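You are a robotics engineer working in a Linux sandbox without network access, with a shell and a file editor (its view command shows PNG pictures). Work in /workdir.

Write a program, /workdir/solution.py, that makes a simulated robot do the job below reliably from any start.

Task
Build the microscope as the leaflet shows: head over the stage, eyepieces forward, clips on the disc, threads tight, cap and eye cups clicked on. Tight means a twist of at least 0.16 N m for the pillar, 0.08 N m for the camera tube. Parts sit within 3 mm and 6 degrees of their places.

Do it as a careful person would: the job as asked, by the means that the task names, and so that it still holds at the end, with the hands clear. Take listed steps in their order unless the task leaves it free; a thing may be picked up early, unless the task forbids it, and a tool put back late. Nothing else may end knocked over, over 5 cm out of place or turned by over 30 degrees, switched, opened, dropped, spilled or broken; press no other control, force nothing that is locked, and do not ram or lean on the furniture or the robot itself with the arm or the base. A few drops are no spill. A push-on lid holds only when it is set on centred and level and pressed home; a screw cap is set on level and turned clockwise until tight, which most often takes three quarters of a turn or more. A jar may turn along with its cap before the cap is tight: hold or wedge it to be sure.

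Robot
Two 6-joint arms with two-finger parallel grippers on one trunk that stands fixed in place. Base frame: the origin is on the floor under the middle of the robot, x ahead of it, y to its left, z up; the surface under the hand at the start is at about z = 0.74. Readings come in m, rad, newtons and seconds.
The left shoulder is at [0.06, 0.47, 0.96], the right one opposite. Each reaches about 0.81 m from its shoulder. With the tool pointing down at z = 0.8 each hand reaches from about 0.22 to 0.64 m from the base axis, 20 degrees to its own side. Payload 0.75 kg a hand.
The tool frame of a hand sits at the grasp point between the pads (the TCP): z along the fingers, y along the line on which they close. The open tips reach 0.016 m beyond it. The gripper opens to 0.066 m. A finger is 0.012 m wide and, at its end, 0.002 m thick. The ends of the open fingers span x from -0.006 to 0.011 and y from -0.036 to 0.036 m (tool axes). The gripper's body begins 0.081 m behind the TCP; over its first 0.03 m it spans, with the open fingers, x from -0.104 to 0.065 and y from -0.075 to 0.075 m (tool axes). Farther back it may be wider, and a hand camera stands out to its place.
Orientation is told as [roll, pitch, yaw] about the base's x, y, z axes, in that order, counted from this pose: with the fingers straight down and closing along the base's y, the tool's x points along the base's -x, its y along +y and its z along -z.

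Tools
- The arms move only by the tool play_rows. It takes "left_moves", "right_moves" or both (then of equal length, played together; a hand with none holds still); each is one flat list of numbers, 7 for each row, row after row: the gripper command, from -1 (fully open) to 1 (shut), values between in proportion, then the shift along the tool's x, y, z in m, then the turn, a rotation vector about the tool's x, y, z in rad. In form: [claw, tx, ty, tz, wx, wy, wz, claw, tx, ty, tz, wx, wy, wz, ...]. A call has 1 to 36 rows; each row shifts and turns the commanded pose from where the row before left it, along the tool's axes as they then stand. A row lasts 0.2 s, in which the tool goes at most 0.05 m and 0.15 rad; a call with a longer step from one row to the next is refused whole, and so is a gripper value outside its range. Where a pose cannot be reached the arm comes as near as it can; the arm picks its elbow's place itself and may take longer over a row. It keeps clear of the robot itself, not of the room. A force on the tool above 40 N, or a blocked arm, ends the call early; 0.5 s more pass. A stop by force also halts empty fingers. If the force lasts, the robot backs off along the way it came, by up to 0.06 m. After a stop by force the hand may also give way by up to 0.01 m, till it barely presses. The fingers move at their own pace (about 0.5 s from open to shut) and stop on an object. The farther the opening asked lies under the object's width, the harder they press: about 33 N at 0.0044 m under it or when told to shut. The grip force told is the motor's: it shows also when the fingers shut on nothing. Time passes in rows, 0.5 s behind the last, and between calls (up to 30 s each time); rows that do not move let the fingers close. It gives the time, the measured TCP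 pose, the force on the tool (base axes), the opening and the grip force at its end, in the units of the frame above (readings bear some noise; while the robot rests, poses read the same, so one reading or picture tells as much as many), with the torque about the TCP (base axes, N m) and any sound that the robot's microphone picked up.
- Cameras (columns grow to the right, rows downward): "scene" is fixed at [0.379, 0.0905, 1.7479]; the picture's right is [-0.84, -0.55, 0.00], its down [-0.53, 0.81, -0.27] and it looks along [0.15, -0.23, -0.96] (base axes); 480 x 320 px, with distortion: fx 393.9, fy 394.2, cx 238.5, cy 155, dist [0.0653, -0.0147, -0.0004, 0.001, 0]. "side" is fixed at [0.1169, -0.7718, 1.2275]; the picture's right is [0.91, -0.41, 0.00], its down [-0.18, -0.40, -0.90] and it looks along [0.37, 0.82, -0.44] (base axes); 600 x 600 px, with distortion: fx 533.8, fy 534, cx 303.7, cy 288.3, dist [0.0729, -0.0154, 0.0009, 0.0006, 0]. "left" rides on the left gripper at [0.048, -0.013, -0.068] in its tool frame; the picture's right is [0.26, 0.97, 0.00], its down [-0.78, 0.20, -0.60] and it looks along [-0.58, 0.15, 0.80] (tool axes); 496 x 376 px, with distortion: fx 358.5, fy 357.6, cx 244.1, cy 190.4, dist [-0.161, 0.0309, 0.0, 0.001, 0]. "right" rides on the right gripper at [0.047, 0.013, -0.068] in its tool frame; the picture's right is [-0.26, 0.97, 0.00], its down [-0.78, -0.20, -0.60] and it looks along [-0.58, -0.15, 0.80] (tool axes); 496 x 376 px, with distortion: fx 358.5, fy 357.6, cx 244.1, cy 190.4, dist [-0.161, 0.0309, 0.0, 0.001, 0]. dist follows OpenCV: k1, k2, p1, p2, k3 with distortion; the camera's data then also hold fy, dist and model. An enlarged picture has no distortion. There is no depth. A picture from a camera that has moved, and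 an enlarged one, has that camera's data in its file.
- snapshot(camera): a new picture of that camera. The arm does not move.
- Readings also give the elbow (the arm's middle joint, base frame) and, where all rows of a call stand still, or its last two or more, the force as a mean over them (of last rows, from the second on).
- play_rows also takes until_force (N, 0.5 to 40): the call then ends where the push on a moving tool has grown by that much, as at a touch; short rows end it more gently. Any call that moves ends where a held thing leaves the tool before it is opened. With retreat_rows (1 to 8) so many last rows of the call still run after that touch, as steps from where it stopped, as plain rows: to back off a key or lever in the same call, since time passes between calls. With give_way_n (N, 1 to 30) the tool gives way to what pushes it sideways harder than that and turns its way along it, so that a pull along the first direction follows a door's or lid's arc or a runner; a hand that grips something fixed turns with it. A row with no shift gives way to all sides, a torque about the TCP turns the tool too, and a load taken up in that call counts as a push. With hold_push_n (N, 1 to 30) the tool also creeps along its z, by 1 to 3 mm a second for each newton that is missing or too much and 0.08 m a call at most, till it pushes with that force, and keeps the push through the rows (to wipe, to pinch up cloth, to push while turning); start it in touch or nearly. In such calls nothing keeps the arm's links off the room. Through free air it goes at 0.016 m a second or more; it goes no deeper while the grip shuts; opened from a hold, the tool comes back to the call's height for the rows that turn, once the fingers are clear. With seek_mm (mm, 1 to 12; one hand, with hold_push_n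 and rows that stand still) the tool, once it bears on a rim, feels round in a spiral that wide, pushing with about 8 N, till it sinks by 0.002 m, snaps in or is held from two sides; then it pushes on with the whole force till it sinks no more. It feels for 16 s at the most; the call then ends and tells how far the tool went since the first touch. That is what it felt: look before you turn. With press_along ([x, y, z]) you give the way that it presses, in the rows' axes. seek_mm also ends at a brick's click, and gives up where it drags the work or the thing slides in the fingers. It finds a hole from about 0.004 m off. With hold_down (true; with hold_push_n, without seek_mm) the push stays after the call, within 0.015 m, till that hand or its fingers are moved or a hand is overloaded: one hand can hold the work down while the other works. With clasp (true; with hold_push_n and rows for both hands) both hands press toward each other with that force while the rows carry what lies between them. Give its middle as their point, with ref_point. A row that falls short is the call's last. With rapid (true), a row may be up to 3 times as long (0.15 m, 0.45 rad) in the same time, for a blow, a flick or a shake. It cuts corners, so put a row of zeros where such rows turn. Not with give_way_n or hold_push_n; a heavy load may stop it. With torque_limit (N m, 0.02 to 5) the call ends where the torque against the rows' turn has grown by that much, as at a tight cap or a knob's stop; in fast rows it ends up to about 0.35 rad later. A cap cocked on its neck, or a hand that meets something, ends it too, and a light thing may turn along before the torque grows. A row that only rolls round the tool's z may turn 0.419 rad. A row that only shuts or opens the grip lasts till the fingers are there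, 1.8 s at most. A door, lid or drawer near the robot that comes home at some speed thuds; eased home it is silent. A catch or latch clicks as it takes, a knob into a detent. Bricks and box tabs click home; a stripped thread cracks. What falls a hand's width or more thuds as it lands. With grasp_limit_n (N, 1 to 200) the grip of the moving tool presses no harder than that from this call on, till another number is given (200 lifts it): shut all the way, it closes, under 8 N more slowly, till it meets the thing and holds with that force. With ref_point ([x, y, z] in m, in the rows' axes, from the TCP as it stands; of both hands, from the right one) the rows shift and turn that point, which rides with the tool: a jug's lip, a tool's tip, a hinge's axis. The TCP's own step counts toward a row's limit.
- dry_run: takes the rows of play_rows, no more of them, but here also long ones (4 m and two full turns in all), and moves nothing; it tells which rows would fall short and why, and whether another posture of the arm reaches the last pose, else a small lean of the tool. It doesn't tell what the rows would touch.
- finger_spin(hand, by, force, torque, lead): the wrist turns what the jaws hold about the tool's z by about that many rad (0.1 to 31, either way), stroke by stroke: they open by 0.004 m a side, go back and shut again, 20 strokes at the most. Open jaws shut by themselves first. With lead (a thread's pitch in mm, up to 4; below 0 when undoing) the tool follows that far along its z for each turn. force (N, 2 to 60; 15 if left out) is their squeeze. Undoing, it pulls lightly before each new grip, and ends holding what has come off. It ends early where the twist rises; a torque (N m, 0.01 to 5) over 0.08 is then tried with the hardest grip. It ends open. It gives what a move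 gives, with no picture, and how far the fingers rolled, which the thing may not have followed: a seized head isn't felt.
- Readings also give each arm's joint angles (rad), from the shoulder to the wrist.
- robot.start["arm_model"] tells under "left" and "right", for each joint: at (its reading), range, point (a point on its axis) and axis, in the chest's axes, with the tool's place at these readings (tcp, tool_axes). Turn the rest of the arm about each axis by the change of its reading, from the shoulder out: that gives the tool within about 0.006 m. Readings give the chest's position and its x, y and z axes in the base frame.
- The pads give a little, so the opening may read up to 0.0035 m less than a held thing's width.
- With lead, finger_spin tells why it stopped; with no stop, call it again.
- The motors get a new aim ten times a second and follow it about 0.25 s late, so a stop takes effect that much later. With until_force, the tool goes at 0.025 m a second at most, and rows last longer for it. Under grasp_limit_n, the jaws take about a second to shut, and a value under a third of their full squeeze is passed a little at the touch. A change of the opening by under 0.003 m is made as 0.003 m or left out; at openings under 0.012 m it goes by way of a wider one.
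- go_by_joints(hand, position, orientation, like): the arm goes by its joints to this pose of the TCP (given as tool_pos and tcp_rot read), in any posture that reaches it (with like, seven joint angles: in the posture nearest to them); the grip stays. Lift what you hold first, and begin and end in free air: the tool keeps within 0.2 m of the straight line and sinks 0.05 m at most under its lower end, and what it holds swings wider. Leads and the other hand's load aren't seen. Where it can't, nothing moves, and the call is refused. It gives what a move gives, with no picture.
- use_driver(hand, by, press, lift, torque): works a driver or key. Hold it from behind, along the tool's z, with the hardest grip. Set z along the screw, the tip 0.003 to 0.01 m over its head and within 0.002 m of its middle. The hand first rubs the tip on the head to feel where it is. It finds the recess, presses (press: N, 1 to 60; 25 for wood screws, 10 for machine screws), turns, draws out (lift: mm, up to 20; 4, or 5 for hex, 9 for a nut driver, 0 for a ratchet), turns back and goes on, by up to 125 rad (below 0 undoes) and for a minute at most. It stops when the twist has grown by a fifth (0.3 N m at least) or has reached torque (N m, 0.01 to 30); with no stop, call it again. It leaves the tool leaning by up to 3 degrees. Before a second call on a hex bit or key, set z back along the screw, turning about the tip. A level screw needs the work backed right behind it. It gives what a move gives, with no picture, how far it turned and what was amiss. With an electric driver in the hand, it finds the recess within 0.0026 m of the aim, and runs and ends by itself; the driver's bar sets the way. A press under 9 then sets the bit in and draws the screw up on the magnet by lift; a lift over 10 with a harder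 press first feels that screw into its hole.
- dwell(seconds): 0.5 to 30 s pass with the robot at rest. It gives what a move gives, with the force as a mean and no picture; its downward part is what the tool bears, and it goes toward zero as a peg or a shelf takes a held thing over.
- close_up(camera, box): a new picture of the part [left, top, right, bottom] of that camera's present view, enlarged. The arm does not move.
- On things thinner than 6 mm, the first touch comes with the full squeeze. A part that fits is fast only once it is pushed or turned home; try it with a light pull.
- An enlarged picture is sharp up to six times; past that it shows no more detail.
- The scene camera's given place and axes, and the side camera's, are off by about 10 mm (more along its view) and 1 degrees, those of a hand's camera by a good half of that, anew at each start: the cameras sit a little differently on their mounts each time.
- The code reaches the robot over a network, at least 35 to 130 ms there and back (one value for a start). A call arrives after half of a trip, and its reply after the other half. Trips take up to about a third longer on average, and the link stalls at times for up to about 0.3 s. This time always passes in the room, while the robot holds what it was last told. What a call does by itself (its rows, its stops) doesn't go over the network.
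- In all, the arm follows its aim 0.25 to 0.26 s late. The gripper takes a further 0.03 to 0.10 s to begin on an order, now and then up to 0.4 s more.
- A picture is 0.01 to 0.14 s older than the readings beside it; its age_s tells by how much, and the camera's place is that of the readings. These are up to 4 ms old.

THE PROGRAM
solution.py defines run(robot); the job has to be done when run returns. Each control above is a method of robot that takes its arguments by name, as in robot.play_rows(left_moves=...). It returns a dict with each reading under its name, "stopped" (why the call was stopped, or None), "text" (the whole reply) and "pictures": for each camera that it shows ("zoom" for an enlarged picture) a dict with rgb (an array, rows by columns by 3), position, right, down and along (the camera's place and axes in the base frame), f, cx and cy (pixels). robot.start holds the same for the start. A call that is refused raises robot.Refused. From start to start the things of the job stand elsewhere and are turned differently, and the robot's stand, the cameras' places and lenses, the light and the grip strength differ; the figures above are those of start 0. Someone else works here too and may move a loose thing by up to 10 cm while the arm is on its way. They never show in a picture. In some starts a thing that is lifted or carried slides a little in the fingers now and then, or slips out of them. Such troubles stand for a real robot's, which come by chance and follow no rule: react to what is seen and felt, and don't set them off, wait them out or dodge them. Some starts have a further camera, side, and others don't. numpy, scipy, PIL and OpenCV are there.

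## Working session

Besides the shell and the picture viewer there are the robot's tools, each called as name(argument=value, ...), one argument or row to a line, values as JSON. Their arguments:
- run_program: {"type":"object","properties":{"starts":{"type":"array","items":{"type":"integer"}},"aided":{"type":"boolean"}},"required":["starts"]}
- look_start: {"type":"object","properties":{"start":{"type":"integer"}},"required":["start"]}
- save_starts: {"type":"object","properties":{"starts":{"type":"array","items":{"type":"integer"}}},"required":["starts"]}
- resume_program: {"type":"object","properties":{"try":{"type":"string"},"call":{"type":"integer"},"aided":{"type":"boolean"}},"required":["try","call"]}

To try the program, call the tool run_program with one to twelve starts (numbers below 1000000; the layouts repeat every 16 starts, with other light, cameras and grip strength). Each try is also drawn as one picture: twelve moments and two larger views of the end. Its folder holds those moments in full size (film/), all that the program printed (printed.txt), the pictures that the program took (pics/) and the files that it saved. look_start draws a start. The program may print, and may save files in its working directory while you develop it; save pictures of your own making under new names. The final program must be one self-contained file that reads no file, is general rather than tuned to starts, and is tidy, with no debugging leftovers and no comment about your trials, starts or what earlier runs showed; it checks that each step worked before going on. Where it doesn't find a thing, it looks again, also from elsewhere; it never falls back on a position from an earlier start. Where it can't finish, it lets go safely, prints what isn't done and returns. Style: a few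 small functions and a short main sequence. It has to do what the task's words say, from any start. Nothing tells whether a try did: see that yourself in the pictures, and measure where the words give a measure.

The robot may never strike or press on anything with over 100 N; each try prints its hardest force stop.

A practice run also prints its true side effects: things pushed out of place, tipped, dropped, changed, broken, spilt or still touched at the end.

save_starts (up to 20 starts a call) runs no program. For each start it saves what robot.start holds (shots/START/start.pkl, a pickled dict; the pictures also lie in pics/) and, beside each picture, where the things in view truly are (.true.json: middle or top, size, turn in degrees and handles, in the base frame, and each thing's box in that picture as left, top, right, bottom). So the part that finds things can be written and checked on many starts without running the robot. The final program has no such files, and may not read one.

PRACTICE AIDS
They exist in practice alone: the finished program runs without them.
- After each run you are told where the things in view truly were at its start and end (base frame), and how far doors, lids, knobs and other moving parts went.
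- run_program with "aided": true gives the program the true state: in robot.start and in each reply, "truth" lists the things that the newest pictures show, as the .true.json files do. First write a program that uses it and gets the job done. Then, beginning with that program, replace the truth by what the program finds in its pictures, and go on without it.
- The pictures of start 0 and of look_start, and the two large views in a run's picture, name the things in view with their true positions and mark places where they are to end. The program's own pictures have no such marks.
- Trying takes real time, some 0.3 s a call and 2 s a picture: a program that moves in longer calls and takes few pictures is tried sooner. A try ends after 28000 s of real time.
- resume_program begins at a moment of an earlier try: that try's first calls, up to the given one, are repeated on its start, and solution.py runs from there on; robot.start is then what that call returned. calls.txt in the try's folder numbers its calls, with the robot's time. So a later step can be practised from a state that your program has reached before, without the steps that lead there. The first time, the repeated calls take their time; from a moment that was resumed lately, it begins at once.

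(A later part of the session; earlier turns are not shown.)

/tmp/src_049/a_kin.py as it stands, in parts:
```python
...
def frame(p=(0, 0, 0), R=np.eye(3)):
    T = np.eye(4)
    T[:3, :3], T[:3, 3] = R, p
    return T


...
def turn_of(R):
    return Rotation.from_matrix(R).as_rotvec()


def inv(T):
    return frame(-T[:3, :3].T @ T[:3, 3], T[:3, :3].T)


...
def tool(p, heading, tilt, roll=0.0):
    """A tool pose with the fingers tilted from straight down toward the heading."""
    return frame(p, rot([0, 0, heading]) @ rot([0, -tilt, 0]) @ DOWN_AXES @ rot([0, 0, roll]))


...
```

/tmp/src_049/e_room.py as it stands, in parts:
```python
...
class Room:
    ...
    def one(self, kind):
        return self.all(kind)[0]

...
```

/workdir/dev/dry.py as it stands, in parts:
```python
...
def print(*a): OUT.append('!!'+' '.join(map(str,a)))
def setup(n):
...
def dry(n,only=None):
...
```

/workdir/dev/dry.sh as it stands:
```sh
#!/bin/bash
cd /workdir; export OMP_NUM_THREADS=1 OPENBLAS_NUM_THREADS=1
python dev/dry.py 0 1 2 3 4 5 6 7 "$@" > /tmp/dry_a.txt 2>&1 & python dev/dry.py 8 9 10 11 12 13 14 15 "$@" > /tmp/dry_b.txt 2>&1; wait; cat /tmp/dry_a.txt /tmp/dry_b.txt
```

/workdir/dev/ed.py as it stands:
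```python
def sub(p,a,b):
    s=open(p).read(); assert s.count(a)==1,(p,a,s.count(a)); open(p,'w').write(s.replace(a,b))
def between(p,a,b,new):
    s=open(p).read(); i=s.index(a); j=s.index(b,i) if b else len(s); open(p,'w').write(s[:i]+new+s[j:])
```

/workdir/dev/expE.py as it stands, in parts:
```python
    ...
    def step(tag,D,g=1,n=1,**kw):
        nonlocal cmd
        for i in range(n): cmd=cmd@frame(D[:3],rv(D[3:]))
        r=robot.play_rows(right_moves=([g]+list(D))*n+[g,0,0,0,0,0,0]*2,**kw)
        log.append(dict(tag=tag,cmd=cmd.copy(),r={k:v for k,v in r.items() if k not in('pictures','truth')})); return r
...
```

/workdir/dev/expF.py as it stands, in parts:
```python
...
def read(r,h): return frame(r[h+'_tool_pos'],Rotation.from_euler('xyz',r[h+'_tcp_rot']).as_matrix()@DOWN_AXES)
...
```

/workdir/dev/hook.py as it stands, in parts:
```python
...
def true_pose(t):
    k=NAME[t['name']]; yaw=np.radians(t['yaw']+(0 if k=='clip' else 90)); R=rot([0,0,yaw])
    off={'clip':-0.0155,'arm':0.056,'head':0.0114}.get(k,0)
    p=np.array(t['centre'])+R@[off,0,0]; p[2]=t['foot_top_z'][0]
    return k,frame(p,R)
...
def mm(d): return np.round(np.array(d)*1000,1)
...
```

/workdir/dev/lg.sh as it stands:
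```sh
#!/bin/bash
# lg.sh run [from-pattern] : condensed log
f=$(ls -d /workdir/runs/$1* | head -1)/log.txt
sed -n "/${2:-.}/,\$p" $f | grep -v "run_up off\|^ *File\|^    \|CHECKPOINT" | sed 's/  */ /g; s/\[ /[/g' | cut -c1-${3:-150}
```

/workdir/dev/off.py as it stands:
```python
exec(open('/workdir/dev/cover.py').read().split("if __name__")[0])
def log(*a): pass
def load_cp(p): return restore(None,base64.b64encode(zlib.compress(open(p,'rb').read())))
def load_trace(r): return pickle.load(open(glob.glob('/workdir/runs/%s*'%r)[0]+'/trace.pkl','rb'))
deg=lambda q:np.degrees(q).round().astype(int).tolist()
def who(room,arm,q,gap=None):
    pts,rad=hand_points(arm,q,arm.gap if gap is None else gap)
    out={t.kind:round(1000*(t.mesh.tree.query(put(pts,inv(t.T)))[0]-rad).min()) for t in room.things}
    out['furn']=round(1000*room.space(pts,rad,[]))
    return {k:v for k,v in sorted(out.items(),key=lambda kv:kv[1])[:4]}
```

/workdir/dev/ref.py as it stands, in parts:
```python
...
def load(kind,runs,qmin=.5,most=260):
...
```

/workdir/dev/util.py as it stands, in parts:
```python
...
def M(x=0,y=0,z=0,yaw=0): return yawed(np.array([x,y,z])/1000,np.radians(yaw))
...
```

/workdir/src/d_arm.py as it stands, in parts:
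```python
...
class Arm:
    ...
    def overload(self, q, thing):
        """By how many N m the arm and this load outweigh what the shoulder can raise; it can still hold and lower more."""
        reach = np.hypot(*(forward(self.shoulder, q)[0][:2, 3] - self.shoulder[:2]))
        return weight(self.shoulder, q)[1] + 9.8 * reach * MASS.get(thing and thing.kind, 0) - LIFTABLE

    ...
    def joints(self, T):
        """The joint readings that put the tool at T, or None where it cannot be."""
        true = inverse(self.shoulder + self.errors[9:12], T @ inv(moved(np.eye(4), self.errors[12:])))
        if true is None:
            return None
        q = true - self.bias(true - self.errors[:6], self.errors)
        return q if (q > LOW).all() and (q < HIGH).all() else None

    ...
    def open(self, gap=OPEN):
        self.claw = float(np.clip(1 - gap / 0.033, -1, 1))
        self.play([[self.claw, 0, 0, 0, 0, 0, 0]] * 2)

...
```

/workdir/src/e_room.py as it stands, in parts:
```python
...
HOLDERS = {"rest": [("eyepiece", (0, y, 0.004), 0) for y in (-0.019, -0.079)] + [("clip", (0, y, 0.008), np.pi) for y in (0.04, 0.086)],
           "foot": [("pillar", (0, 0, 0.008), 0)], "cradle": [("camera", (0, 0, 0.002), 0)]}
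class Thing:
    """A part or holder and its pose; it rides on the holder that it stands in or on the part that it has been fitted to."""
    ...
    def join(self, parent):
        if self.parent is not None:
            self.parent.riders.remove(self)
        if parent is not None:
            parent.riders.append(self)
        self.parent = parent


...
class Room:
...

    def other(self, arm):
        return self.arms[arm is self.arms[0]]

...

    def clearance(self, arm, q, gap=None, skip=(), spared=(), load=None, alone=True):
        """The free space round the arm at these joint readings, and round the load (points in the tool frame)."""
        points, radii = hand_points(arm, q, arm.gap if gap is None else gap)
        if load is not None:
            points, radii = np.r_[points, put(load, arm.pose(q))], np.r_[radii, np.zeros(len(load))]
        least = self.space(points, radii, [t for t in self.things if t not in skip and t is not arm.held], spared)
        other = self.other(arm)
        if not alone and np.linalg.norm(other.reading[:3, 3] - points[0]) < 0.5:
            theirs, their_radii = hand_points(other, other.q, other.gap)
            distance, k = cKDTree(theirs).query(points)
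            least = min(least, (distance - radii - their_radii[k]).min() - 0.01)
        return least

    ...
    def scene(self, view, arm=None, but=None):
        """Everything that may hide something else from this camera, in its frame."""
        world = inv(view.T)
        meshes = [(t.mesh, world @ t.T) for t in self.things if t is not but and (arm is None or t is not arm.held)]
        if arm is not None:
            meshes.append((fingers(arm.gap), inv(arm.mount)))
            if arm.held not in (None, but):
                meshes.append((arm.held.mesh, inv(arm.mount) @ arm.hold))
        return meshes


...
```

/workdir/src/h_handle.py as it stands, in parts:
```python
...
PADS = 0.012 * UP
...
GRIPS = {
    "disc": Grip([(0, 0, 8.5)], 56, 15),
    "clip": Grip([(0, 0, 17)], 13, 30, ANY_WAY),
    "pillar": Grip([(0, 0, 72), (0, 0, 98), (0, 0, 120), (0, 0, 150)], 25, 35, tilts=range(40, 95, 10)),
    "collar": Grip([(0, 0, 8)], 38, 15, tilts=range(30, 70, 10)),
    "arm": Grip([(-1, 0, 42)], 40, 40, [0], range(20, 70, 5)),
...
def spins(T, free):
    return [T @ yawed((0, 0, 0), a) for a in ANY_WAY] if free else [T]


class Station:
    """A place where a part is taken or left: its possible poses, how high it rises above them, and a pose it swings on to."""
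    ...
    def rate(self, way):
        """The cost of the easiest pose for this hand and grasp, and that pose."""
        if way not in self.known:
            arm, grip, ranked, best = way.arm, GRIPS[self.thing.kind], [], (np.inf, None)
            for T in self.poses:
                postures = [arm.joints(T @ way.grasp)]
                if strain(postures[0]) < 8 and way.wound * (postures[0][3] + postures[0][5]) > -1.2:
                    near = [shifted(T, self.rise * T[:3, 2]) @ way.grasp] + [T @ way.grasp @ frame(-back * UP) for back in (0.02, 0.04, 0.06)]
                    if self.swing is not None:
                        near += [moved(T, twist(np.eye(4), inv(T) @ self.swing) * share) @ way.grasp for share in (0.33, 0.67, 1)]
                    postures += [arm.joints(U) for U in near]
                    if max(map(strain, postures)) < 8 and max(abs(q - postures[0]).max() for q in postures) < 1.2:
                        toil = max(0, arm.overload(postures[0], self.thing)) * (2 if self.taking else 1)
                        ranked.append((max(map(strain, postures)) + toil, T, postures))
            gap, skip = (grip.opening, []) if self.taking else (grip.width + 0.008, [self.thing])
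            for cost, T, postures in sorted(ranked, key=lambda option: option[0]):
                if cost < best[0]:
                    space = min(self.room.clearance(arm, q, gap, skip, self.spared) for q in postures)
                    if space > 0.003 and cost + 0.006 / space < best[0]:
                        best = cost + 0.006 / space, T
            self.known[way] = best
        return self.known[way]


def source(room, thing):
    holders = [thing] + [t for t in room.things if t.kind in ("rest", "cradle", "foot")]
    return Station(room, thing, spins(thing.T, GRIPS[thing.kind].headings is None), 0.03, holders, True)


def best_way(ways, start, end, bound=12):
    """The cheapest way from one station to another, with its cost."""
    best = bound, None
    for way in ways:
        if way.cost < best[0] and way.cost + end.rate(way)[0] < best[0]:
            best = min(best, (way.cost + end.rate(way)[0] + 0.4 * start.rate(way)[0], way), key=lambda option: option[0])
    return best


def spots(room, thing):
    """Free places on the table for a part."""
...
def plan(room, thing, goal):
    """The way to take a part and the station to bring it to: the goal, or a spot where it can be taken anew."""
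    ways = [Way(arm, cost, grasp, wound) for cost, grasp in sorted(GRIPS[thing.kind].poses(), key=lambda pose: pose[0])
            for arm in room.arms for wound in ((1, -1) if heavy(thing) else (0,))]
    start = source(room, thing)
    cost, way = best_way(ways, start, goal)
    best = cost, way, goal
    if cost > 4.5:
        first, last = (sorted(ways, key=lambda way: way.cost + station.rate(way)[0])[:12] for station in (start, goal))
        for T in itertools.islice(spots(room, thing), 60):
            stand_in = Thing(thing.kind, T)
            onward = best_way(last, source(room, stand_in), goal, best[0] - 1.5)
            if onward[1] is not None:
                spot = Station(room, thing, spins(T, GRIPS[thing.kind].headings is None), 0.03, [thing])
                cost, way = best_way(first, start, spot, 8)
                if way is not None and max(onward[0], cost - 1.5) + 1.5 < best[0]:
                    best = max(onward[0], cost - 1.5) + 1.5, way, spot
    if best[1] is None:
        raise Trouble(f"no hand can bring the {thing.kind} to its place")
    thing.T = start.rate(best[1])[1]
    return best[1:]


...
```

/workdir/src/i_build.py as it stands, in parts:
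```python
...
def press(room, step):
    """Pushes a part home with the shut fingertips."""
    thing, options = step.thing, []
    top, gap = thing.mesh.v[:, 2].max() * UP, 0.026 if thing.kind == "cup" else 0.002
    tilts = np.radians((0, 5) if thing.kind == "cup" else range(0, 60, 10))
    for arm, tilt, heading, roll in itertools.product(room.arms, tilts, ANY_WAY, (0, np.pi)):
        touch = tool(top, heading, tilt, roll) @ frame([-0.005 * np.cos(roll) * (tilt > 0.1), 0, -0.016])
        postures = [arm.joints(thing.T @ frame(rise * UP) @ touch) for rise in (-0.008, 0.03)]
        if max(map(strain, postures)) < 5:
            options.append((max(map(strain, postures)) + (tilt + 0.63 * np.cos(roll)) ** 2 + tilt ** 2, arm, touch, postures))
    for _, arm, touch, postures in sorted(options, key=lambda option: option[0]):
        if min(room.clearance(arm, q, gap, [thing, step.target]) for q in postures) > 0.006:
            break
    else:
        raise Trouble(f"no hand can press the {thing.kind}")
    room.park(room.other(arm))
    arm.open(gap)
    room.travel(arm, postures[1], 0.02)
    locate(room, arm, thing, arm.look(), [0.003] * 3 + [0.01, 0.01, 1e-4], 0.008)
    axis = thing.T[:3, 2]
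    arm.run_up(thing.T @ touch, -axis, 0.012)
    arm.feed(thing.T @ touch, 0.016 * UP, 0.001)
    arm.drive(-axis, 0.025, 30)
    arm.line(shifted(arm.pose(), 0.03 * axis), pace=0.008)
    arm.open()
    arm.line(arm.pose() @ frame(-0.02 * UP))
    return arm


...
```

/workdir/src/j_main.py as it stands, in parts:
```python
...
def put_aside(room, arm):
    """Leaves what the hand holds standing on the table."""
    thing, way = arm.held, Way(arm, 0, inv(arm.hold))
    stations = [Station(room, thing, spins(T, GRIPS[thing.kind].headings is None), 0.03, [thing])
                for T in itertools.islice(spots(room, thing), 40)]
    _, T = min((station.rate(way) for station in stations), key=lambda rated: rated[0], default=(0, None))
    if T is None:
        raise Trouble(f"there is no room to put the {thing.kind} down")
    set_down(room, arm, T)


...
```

```bash
cd /workdir; cat > /tmp/e6.py <<'P'
exec(open('/workdir/dev/ed.py').read())
e='/workdir/src/e_room.py'; h='/workdir/src/h_handle.py'; i='/workdir/src/i_build.py'
sub(e,'gap=None, skip=(), spared=(), load=None, alone=True):','gap=None, things=None, spared=(), load=None, alone=True):')
sub(e,'[t for t in self.things if t not in skip and t is not arm.held], spared)','things or self.but(arm.held), spared)')
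sub(e,'''    def other(self, arm):''','''    def but(self, *things):
        return [thing for thing in self.things if thing not in things]

    def other(self, arm):''')
sub(e,'for t in self.things if t is not but and (arm is None or t is not arm.held)]','for t in self.but(but, arm and arm.held)]')
sub(i,'room.clearance(arm, q, gap, [thing, step.target])','room.clearance(arm, q, gap, room.but(thing, step.target))')
sub(h,'''            gap, skip = (grip.opening, []) if self.taking else (grip.width + 0.008, [self.thing])
''','''            gap = grip.opening if self.taking else grip.width + 0.008
''')
sub(h,'''                    space = min(self.room.clearance(arm, q, gap, skip, self.spared) for q in postures)
''','''                    itself = [Thing(self.thing.kind, T)] * self.taking
                    space = min(self.room.clearance(arm, q, gap, self.room.but(self.thing) + itself, self.spared + itself) for q in postures)
''')
between(h,'def source','def best_way','''def stand(room, thing, T, taking):
    """The station for a part that stands at T, on the table or in its holder."""
    return Station(room, thing, spins(T, thing.kind in ROUND), 0.03, [t for t in room.things if t.kind in HOLDERS] or [thing], taking)


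''')
between(h,'    start = source(room, thing)','    if best[1] is None','''    start = stand(room, thing, thing.T, True)
    cost, way = best_way(ways, start, goal)
    best = cost, way, goal
    if cost > 4.5:
        first, last = (sorted(ways, key=lambda way: way.cost + station.rate(way)[0])[:30] for station in (start, goal))
        for T in itertools.islice(spots(room, thing), 60):
            onward = best_way(last, stand(room, thing, T, True), goal, best[0] - 1.5)
            if onward[1] is not None:
                spot = stand(room, thing, T, False)
                cost, way = best_way(first, start, spot, 8)
                if way is not None and max(onward[0], cost - 1.5) + 1.5 < best[0]:
                    best = max(onward[0], cost - 1.5) + 1.5, way, spot
''')
sub(h,' or [thing], taking)',', taking)')
sub('/workdir/src/j_main.py','''[Station(room, thing, spins(T, GRIPS[thing.kind].headings is None), 0.03, [thing])
                for T in''','''[stand(room, thing, T, False) for T in''')
P
python /tmp/e6.py; timeout 575 bash dev/dry.sh arm head | sed 's/ raise[0-9.]*//g' | cut -c1-230
```

```text
0 | arm R45^(3.2)[ov -0.8 0.3] lean13 | hea L25^>[ov 2.1 -0.3]@19,80 R30(2.5)[ov -0.2 1.0]@19,80 27s
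1 | arm R50^(1.3) | hea L20>[ov 1.1 0.8]@12,70 R20(2.0)[ov -1.6 0.7]@12,70 lean15 23s
2 | arm !!focus arm: no hand can bring the arm to its place !!focus arm: no hand can bring the arm to its place FAILED | hea L35(2.4)[ov 1.1 1.1]@19,80 21s
3 | arm R45^(1.4) | hea L15>[ov 1.6 -1.6]@12,70 R20(2.0)[ov 0.5 0.7]@12,70 lean15 25s
4 | arm R50^f(1.3) lean13 | hea L15>[ov 1.3 -1.5]@12,70 R20(2.1)[ov 0.4 0.8]@12,70 24s
5 | arm R50^(1.8)[ov -0.8 0.3] lean12 | hea L15>[ov 0.7 0.6]@12,70 R30(1.7)[ov -0.9 0.8]@19,80 lean15 21s
6 | arm R25^> R55^(2.3)[ov -0.7 0.3] | hea L20>[ov 1.8 -1.6]@12,70 R35(2.4)[ov 0.3 1.1]@19,80 29s
7 | arm R40^(1.2) | hea L30>[ov 2.0 -1.7]@19,80 R20(0.8)[ov 0.5 -0.1]@12,70 31s
8 | arm R25^> R55^(2.2)[ov -1.1 0.6] | hea L15>[ov 1.6 -0.2]@12,70 R30(2.5)[ov -0.2 1.2]@19,80 29s
9 | arm R25^> R55^(2.2)[ov -0.9 0.6] | hea L25^>[ov 2.1 -0.2]@19,75 R30(2.7)[ov -0.2 1.3]@19,80 30s
10 | arm R30^> R50^(2.9)[ov -0.7 0.8] | hea L20>[ov 2.0 -0.5]@12,70 R30(2.5)[ov -0.1 1.2]@19,80 27s
11 | arm R35^>[ov -1.5 0.3] R50^(2.4)[ov -0.1 0.6] lean12 | hea L20>[ov 1.8 -0.4]@12,70 R30(1.8)[ov -0.3 0.9]@19,80 26s
12 | arm R40^(1.3) | hea L10>[ov 1.0 -1.4]@12,70 R20(0.8)[ov 0.3 -0.1]@12,70 32s
13 | arm R50^f(1.3) | hea L15^>[ov 1.0 -0.5]@16,72 R20(2.0)[ov -0.4 0.7]@12,70 25s
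14 | arm R40^(1.6)[ov -0.6 0.0] | hea L20^>[ov 1.9 -1.5]@16,72 R20(1.5)[ov 0.4 0.5]@12,70 27s
15 | arm R45^(1.4) lean13 | hea L25^>[ov 2.3 -1.6]@19,80 R20(1.6)[ov 0.4 0.5]@12,70 25s
```

```bash
cd /workdir; for s in 19 20 21; do bash dev/lg.sh 049_start$s 'STEP head' 130 | sed '/STEP camera/,$d' | grep "plan\|hold\|drive\|OFFSET\|ASKEW"; echo; done; grep -l "plan head" runs/0[34]*/log.txt | tr '\n' ' '; grep -h -A6 "plan head.* R3[05]" runs/0[34]*/log.txt | grep "plan\|hold" | cut -c1-120 | head -30
```

```text
[694 945s] plan head SPOT L15^ h0 [-41 66 37 14 63 141] [-71 42 84 22 48 105] cost 0.6 cpu 5.8
[714 985s] hold head v86 q0.67 [0.1 -0.5 -0.1 -0.4 -0.3 0.3] gap 57.7
[717 992s] hold head v87 q0.68 [0.1 -0.1 -0. -0.1 -0. 0.2] gap 57.7
[727 1003s] drive 5 of 8.0 2 N got 0.3 [0.8 0.3 -0.3 -0.1 -0.1 -0. ] F [0.1 0.9 4.2] 
[729 1006s] plan head direct R25^ h0 [75 59 52 -26 68 -84] [47 49 53 -10 56 -151] cost 1.7 cpu 3.7
[752 1052s] hold head v91 q0.69 [0.6 0. 0. -0.1 -0.6 0.1] gap 57.7
[758 1064s] hold head v92 q0.67 [0.1 0.1 -0. 0.1 -0.1 -0.1] gap 57.7
[787 1091s] drive 26 of 46.9 10 N got 45.8 [1.8 0.1 -45.6 0.6 -0.4 0.1] F [-2.7 -1. 1.8] 
[791 1098s] OFFSET head [0.2 -0.4 0.5 0.1 -0.2 0.9]
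[796 1113s] ASKEW [0.7 0.4 -1.1 0. -1.4 0.2] right [28.44 -27.56] 75.0 False

[686 892s] plan head SPOT L15^ h0 [-40 63 43 12 61 137] [-70 43 82 20 52 95] cost 0.6 cpu 6.1
[705 929s] hold head v87 q0.70 [1.1 -0.2 0.4 -0.1 -0.5 0. ] gap 57.8
[708 935s] hold head v88 q0.65 [0.1 -0.2 -0.2 -0.1 -0.2 0. ] gap 57.8
[719 946s] drive 6 of 8.0 2 N got 1.2 [-0.3 -0.6 -0.6 -0.1 -0.4 -0.1] F [-1.1 0.1 2.4] 
[721 949s] plan head direct R25^ h0 [79 57 57 -32 59 -90] [51 48 55 -17 51 -151] cost 1.5 cpu 3.9
[745 997s] hold head v92 q0.60 [-0.8 0.1 0.1 -0. -1. -0.6] gap 57.8
[750 1006s] hold head v93 q0.62 [-0.1 -0. -0.3 0. -0. -0.1] gap 57.8
[760 1016s] hold head v94 q0.63 [-0.1 0. -0.1 0. -0. 0. ] gap 57.8
[770 1026s] hold head v95 q0.63 [0. 0.1 -0.1 0. -0.1 -0. ] gap 57.8
[808 1057s] drive 30 of 45.9 10 N got 44.8 [2.1 3.8 -44. 0.7 -0. 0.1] F [-2.5 1.3 0.3] 
[812 1064s] OFFSET head [-0.1 0.5 1.5 -0. -0.5 -0.2]
[816 1075s] ASKEW [1.8 2.1 -1.8 0.3 -1.5 -0. ] right [29.05 -26.95] 80.0 False
[840 1107s] ASKEW [1.1 -0.2 -0.9 0.3 -1.4 -0.5] right [29.05 -26.95] 80.0 False

[756 1030s] plan head SPOT L15 h0 [-48 58 53 18 62 -72] [-70 56 56 8 51 -19] cost 1.1 cpu 5.1
[774 1058s] hold head v105 q0.59 [-0.7 0.1 -0.3 0.2 0.4 -0. ] gap 57.8
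[777 1064s] hold head v106 q0.70 [0. 0.1 0. 0. -0. 0.1] gap 57.8
[787 1075s] drive 6 of 8.0 2 N got 1.8 [-0.5 0.5 -1.8 -0. -0.1 0.1] F [0.1 0. 3.6] 
[789 1078s] plan head direct R25^ h0 [70 52 67 -21 77 -49] [42 51 49 -9 57 -160] cost 1.9 cpu 3.1
[810 1116s] hold head v110 q0.76 [-0.4 1. 1.5 -0.8 -0.8 -0.5] gap 57.8
[815 1127s] hold head v111 q0.71 [0. -0.1 -0.2 -0. -0.1 -0. ] gap 57.8
[829 1140s] drive 10 of 47.1 10 N got 47.5 [0.4 0.5 -46.8 0.4 -0.8 0.2] F [-0.3 1.2 5. ] 
[833 1146s] OFFSET head [0.8 -1.6 1.6 0.9 -0.1 0.1]
[837 1157s] ASKEW [0.9 -4.1 -0.6 0.4 -1.1 0.5] right [23.84 -24.16] 85.0 False
[864 1198s] ASKEW [0.9 -0.1 -0.8 -0. -1.2 -0.6] right [23.84 -24.16] 85.0 False

runs/030_start4/log.txt runs/031_start4/log.txt runs/033_start4/log.txt runs/037_start13/log.txt runs/039_start13/log.txt runs/040_start13/log.txt runs/041_start13/log.txt runs/042_start13/log.txt runs/043_start13/log.txt runs/049_start19/log.txt runs/049_start20/log.txt runs/049_start21/log.txt runs/049_start22/log.txt [846 1185s] plan head direct R35 h0 [ 80  57  59 -41  60  91] [ 48  51  52 -18  44  23] cost 1.9 cpu 5.2
[902 1281s] plan head direct R30 h0 [ 76  54  63 -36  57  85] [ 48  54  44 -14  52  20] cost 2.5 cpu 4.8
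[926 1314s] plan head direct R35 h0 [ 77  54  65 -43  55  90] [ 48  51  52 -19  43  24] cost 1.8 cpu 4.6
[950 1351s]  hold head v121 q0.12 [0. 0. 0. 0. 0. 0.] gap 57.9
```

```bash
cd /workdir; cat > /tmp/t.py <<'P'
exec(open('/workdir/dev/dry.py').read().split("if __name__")[0])
for n in range(16):
    room=setup(n); B=room.one('base').T; out=[]
    for arm in room.arms[:1] if n!=2 else room.arms[1:]:
      for sw in (0,30,45):
        s=sw*(1 if arm.name=='right' else -1)
        ring=B@M(72,0,126,s)@M(-100,0,-28); txt='%d: r%.0f'%(sw,1000*np.linalg.norm((ring[:3,3]-arm.shoulder)[:2]))
        for pt,tl in (((12,0,70),20),((16,0,72),25)):
            best=max((q[2],arm.overload(q,room.one('head'))) if q is not None else (0,0) for a in range(-60,61,6) for q in [arm.joints(ring@M(0,0,66,a)@tool(np.array(pt)/1e3,0,np.radians(tl))@frame(-PADS))])
            txt+=' q2=%2.0f/%.1f'%(np.degrees(best[0]),best[1])
        out.append(txt)
    builtins.print('%2d'%n,mm(B[:2,3]),'%3.0f'%np.degrees(turn_of(B[:3,:3])[2]),' | '.join(out))
P
python /tmp/t.py
```

```text
 0 [542. -57.]  -8 0: r617 q2=21/1.4 q2=33/1.2 | 30: r588 q2=40/0.6 q2=47/0.4 | 45: r585 q2=42/0.5 q2=49/0.3
 1 [524. -73.]  -8 0: r592 q2=38/0.7 q2=45/0.5 | 30: r564 q2=51/-0.1 q2=57/-0.3 | 45: r560 q2=53/-0.2 q2=58/-0.3
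 2 [555.  49.]   3 0: r630 q2= 0/0.0 q2=23/1.5 | 30: r606 q2=30/1.1 q2=39/0.9 | 45: r605 q2=31/1.0 q2=39/0.8
 3 [508. -62.] -11 0: r590 q2=39/0.6 q2=47/0.4 | 30: r557 q2=54/-0.3 q2=59/-0.4 | 45: r552 q2=56/-0.4 q2=61/-0.6
 4 [507. -52.]  -4 0: r593 q2=37/0.7 q2=45/0.5 | 30: r566 q2=50/-0.0 q2=56/-0.2 | 45: r563 q2=51/-0.1 q2=57/-0.3
 5 [553. -79.]   1 0: r607 q2=29/1.1 q2=38/0.9 | 30: r588 q2=40/0.6 q2=47/0.4 | 45: r590 q2=39/0.6 q2=47/0.4
 6 [537. -32.]  -3 0: r628 q2= 0/0.0 q2=24/1.5 | 30: r602 q2=32/1.0 q2=41/0.8 | 45: r600 q2=33/0.9 q2=42/0.7
 7 [486. -80.]  -1 0: r558 q2=54/-0.2 q2=59/-0.4 | 30: r533 q2=62/-0.9 q2=67/-1.1 | 45: r533 q2=63/-0.9 q2=67/-1.1
 8 [551. -48.]   8 0: r624 q2=12/1.6 q2=27/1.4 | 30: r609 q2=27/1.2 q2=37/1.0 | 45: r613 q2=24/1.3 q2=35/1.1
 9 [543. -36.]   5 0: r627 q2= 0/0.0 q2=25/1.5 | 30: r608 q2=28/1.1 q2=37/0.9 | 45: r611 q2=26/1.2 q2=36/1.0
10 [557. -52.]  14 0: r624 q2=12/1.6 q2=27/1.4 | 30: r615 q2=22/1.3 q2=33/1.1 | 45: r623 q2=14/1.6 q2=28/1.3
11 [544. -55.]  19 0: r612 q2=25/1.2 q2=36/1.0 | 30: r607 q2=29/1.1 q2=38/0.9 | 45: r616 q2=21/1.4 q2=33/1.2
12 [496. -88.]   0 0: r559 q2=53/-0.2 q2=59/-0.4 | 30: r536 q2=61/-0.8 q2=66/-1.0 | 45: r537 q2=61/-0.8 q2=66/-1.0
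13 [514. -59.]  -1 0: r592 q2=38/0.7 q2=45/0.5 | 30: r568 q2=49/0.0 q2=55/-0.1 | 45: r567 q2=50/0.0 q2=56/-0.2
14 [510. -66.]   6 0: r582 q2=43/0.4 q2=50/0.2 | 30: r564 q2=51/-0.1 q2=57/-0.2 | 45: r567 q2=50/0.0 q2=56/-0.2
15 [527. -84.]   1 0: r584 q2=42/0.5 q2=49/0.3 | 30: r564 q2=51/-0.1 q2=57/-0.3 | 45: r566 q2=50/-0.0 q2=56/-0.2
```

```bash
cd /workdir; for k in disc clip pillar collar arm cap camera eyepiece cup; do echo "$k: $(grep -h "OFFSET $k" runs/049*/log.txt | sed 's/.*OFFSET [a-z]* //; s/  */ /g; s/\[ /[/; s/ \]/]/' | tr '\n' ' ' | cut -c1-900)"; done; python - <<'P'
exec(open('/workdir/dev/off.py').read())
for dd in sorted(glob.glob('/workdir/runs/049*')):
    d=pickle.load(open(sorted(glob.glob(dd+'/o*.pkl'))[-1],'rb')); tr=[(true_pose(t),t) for t in d['truth']]; B=next(T for (k,T),t in tr if k=='base'); s=''
    for (k,T),t in tr:
        U=inv(B)@T
        if k in('disc','clip') and U[2,3]>.015: s+=' %s %s y%.0f t%d'%(k,mm(U[:3,3]),np.degrees(turn_of(U[:3,:3])[2]) if k=='clip' else 0,t['tilt'])
    print(dd[-2:],s)
P
```

```text
disc: [0. 0.6 0.1 -0.5 -0. -0.] [0.1 0.5 1.6 0. 0. 0.] [-0. -0.2 0.8 -0.4 -0.5 -0.] [0.2 0.2 0.2 0.2 0.3 -0.] [0.3 0.2 0.7 -0. 0. 0.] [0.7 -0. 0.4 0.1 0. -0.] [0.7 -0.4 0.6 0.6 -0. -0.] [0. 0.5 -0. -0.2 0. -0.] [0.2 0.3 0.6 -0. 0.2 0.] [0. 0.5 1.3 0.3 0.2 -0.] [0.5 -0. 0.4 0.1 0.2 -0.] [0.7 0. 0.8 -0. 0.2 0.] 
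clip: [-1.8 0.4 -0.3 -0.3 -0.8 -3.9] [-0. 3.4 1.7 -1. -0.3 2.] [-1.5 0. 0.1 -0.1 -0.8 1.4] [-1.6 -0.1 -0.2 0. -0.7 -0.4] [-1.7 0. 0.4 -0.1 -0.6 -3.1] [-1.5 0.2 -1.2 -0.2 -0.5 5.4] [-1.2 -0.6 -0.9 0.6 -0.6 0.5] [-1.5 0.5 -1.1 -0.3 -0.2 3.] [-1.5 -0.8 -0.5 0.4 -0.5 0.7] [-1. -0.6 1.6 -0.1 -0.5 -3.5] [-1.6 0.2 -1.9 -0.2 -0.3 -0.8] [-0.6 -0.1 1.6 -0. -0.1 -2.3] [-1.4 0.1 -0.5 -0.1 -0.8 0.5] [-1.4 0.1 -0.8 0.1 -0.8 -1.5] [-1.4 -0.1 -1.4 0.2 -0.6 0.5] [-1.9 0.5 -1.8 -0.2 -0.4 0.3] [-1.4 0.4 -0.6 -0.1 -0.9 0.2] [-1.6 0.3 -0.6 -0.3 -0.8 -1.7] [-1.6 0.2 -0.4 0.2 -0.6 -0.9] [-1.3 0.2 -1.5 -0.1 -0.3 -1.4] [-1.3 -0. -0.6 -0.3 -0.7 -5.4] [-1.5 0.6 -2.2 -0.2 -0.4 0.3] [-1.7 -0.3 -0.8 0.3 -0.4 0.7] 
pillar: [0.4 0. 4.6 -0.2 0.2 -0.] [0.6 0.9 4.2 0.2 -0.2 0.] [0.5 -0.1 4.5 -0.1 -0.3 0.] [0.3 -0.3 4.8 0.2 -0. -0.] [0.1 -0.1 5.5 0.4 0.2 0.] [0.2 -0.2 5. -0.1 -0. 0.] [0.1 -0.3 4.9 -0.1 -0.1 0.] 
collar: [0.5 -0.3 -1.2 -0. 0.6 0.] [-0.2 0.5 -1.2 -0.2 -0.1 -0.] [0.5 0.1 -1.5 -0.1 0.1 -0.] [0.4 0.7 -1.3 -0.2 0.1 -0.] [0.7 0.4 -1.3 0. -0. -0.] 
arm: [0.6 0.4 -0.3 0.3 -1.1 -0.9] [0.6 0. -0.5 -0.2 -0.9 0.1] [0.3 0.2 -0.1 0.1 -0.8 -0.3] [0.1 0.2 0.2 0.1 -0.9 0.3] 
cap: [0.2 -0.3 0.2 0.1 0.1 -0.] [-0.1 0.4 -1.3 0.4 -0.4 -0.] [-1.9 -0.4 -0.7 0.3 -0.3 0.] [-0.1 0.1 -0.3 0.6 -0.3 -0.] 
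camera: [-0.1 -0.3 -0.1 0.5 -0.2 0.] [-0.9 1.1 1.8 -0.3 -0.1 -0.] 
eyepiece: [-0.1 -0.2 -0.7 -0.5 -0.3 0.] [0.8 -0.1 -1. -0.4 1. -0.] [-0.3 0.3 -0.7 -0.5 0.3 -0.] 
cup: [1.4 3.5 1.4 -1. 0.5 0.] 
16  disc [-27.3   0.2  22. ] y0 t0 clip [-27.8  55.8  23. ] y-94 t0
17  disc [-28.3   0.1  22. ] y0 t0 clip [-24.7  52.5  23. ] y-89 t13 clip [-28.4 -55.9  23. ] y91 t0
18  disc [-28.1  -0.5  22. ] y0 t0 clip [-28.  55.  23.] y-90 t0 clip [-28.2 -56.1  23. ] y86 t0
19  disc [-28.6   1.   22. ] y0 t0 clip [-27.9  56.5  23. ] y-85 t0 clip [-28.6 -55.1  23. ] y90 t0
20  disc [-28.1  -0.4  22. ] y0 t0 clip [-28.7  55.2  23. ] y-86 t0 clip [-27.3 -56.1  23. ] y91 t0
21  disc [-28.   -0.5  22. ] y0 t0 clip [-28.5  55.   23. ] y-93 t0 clip [-28. -56.  23.] y89 t0
22  disc [-27.   -0.4  22. ] y0 t0 clip [-27.3  55.1  23. ] y-93 t0 clip [-28. -55.  23.] y90 t0
23  disc [-28.    0.5  22. ] y0 t0 clip [-28.4  55.   23. ] y-91 t0 clip [-28.3 -56.   23. ] y90 t0
24  disc [-27.2   0.8  22. ] y0 t0 clip [-27.5  56.7  23. ] y-90 t0 clip [-27.8 -55.   23. ] y90 t0
25  disc [-28.1   0.4  22. ] y0 t0 clip [-27.1  55.1  23. ] y-92 t0 clip [-27.9 -56.2  23. ] y89 t0
26  disc [-26.9  -0.5  22. ] y0 t0 clip [-27.9  55.5  23. ] y-91 t0 clip [-27.1 -55.4  23. ] y84 t0
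31  disc [-28.    0.5  22. ] y0 t0 clip [-27.3  56.   23. ] y-90 t0 clip [-28.7 -55.   23. ] y90 t0
```

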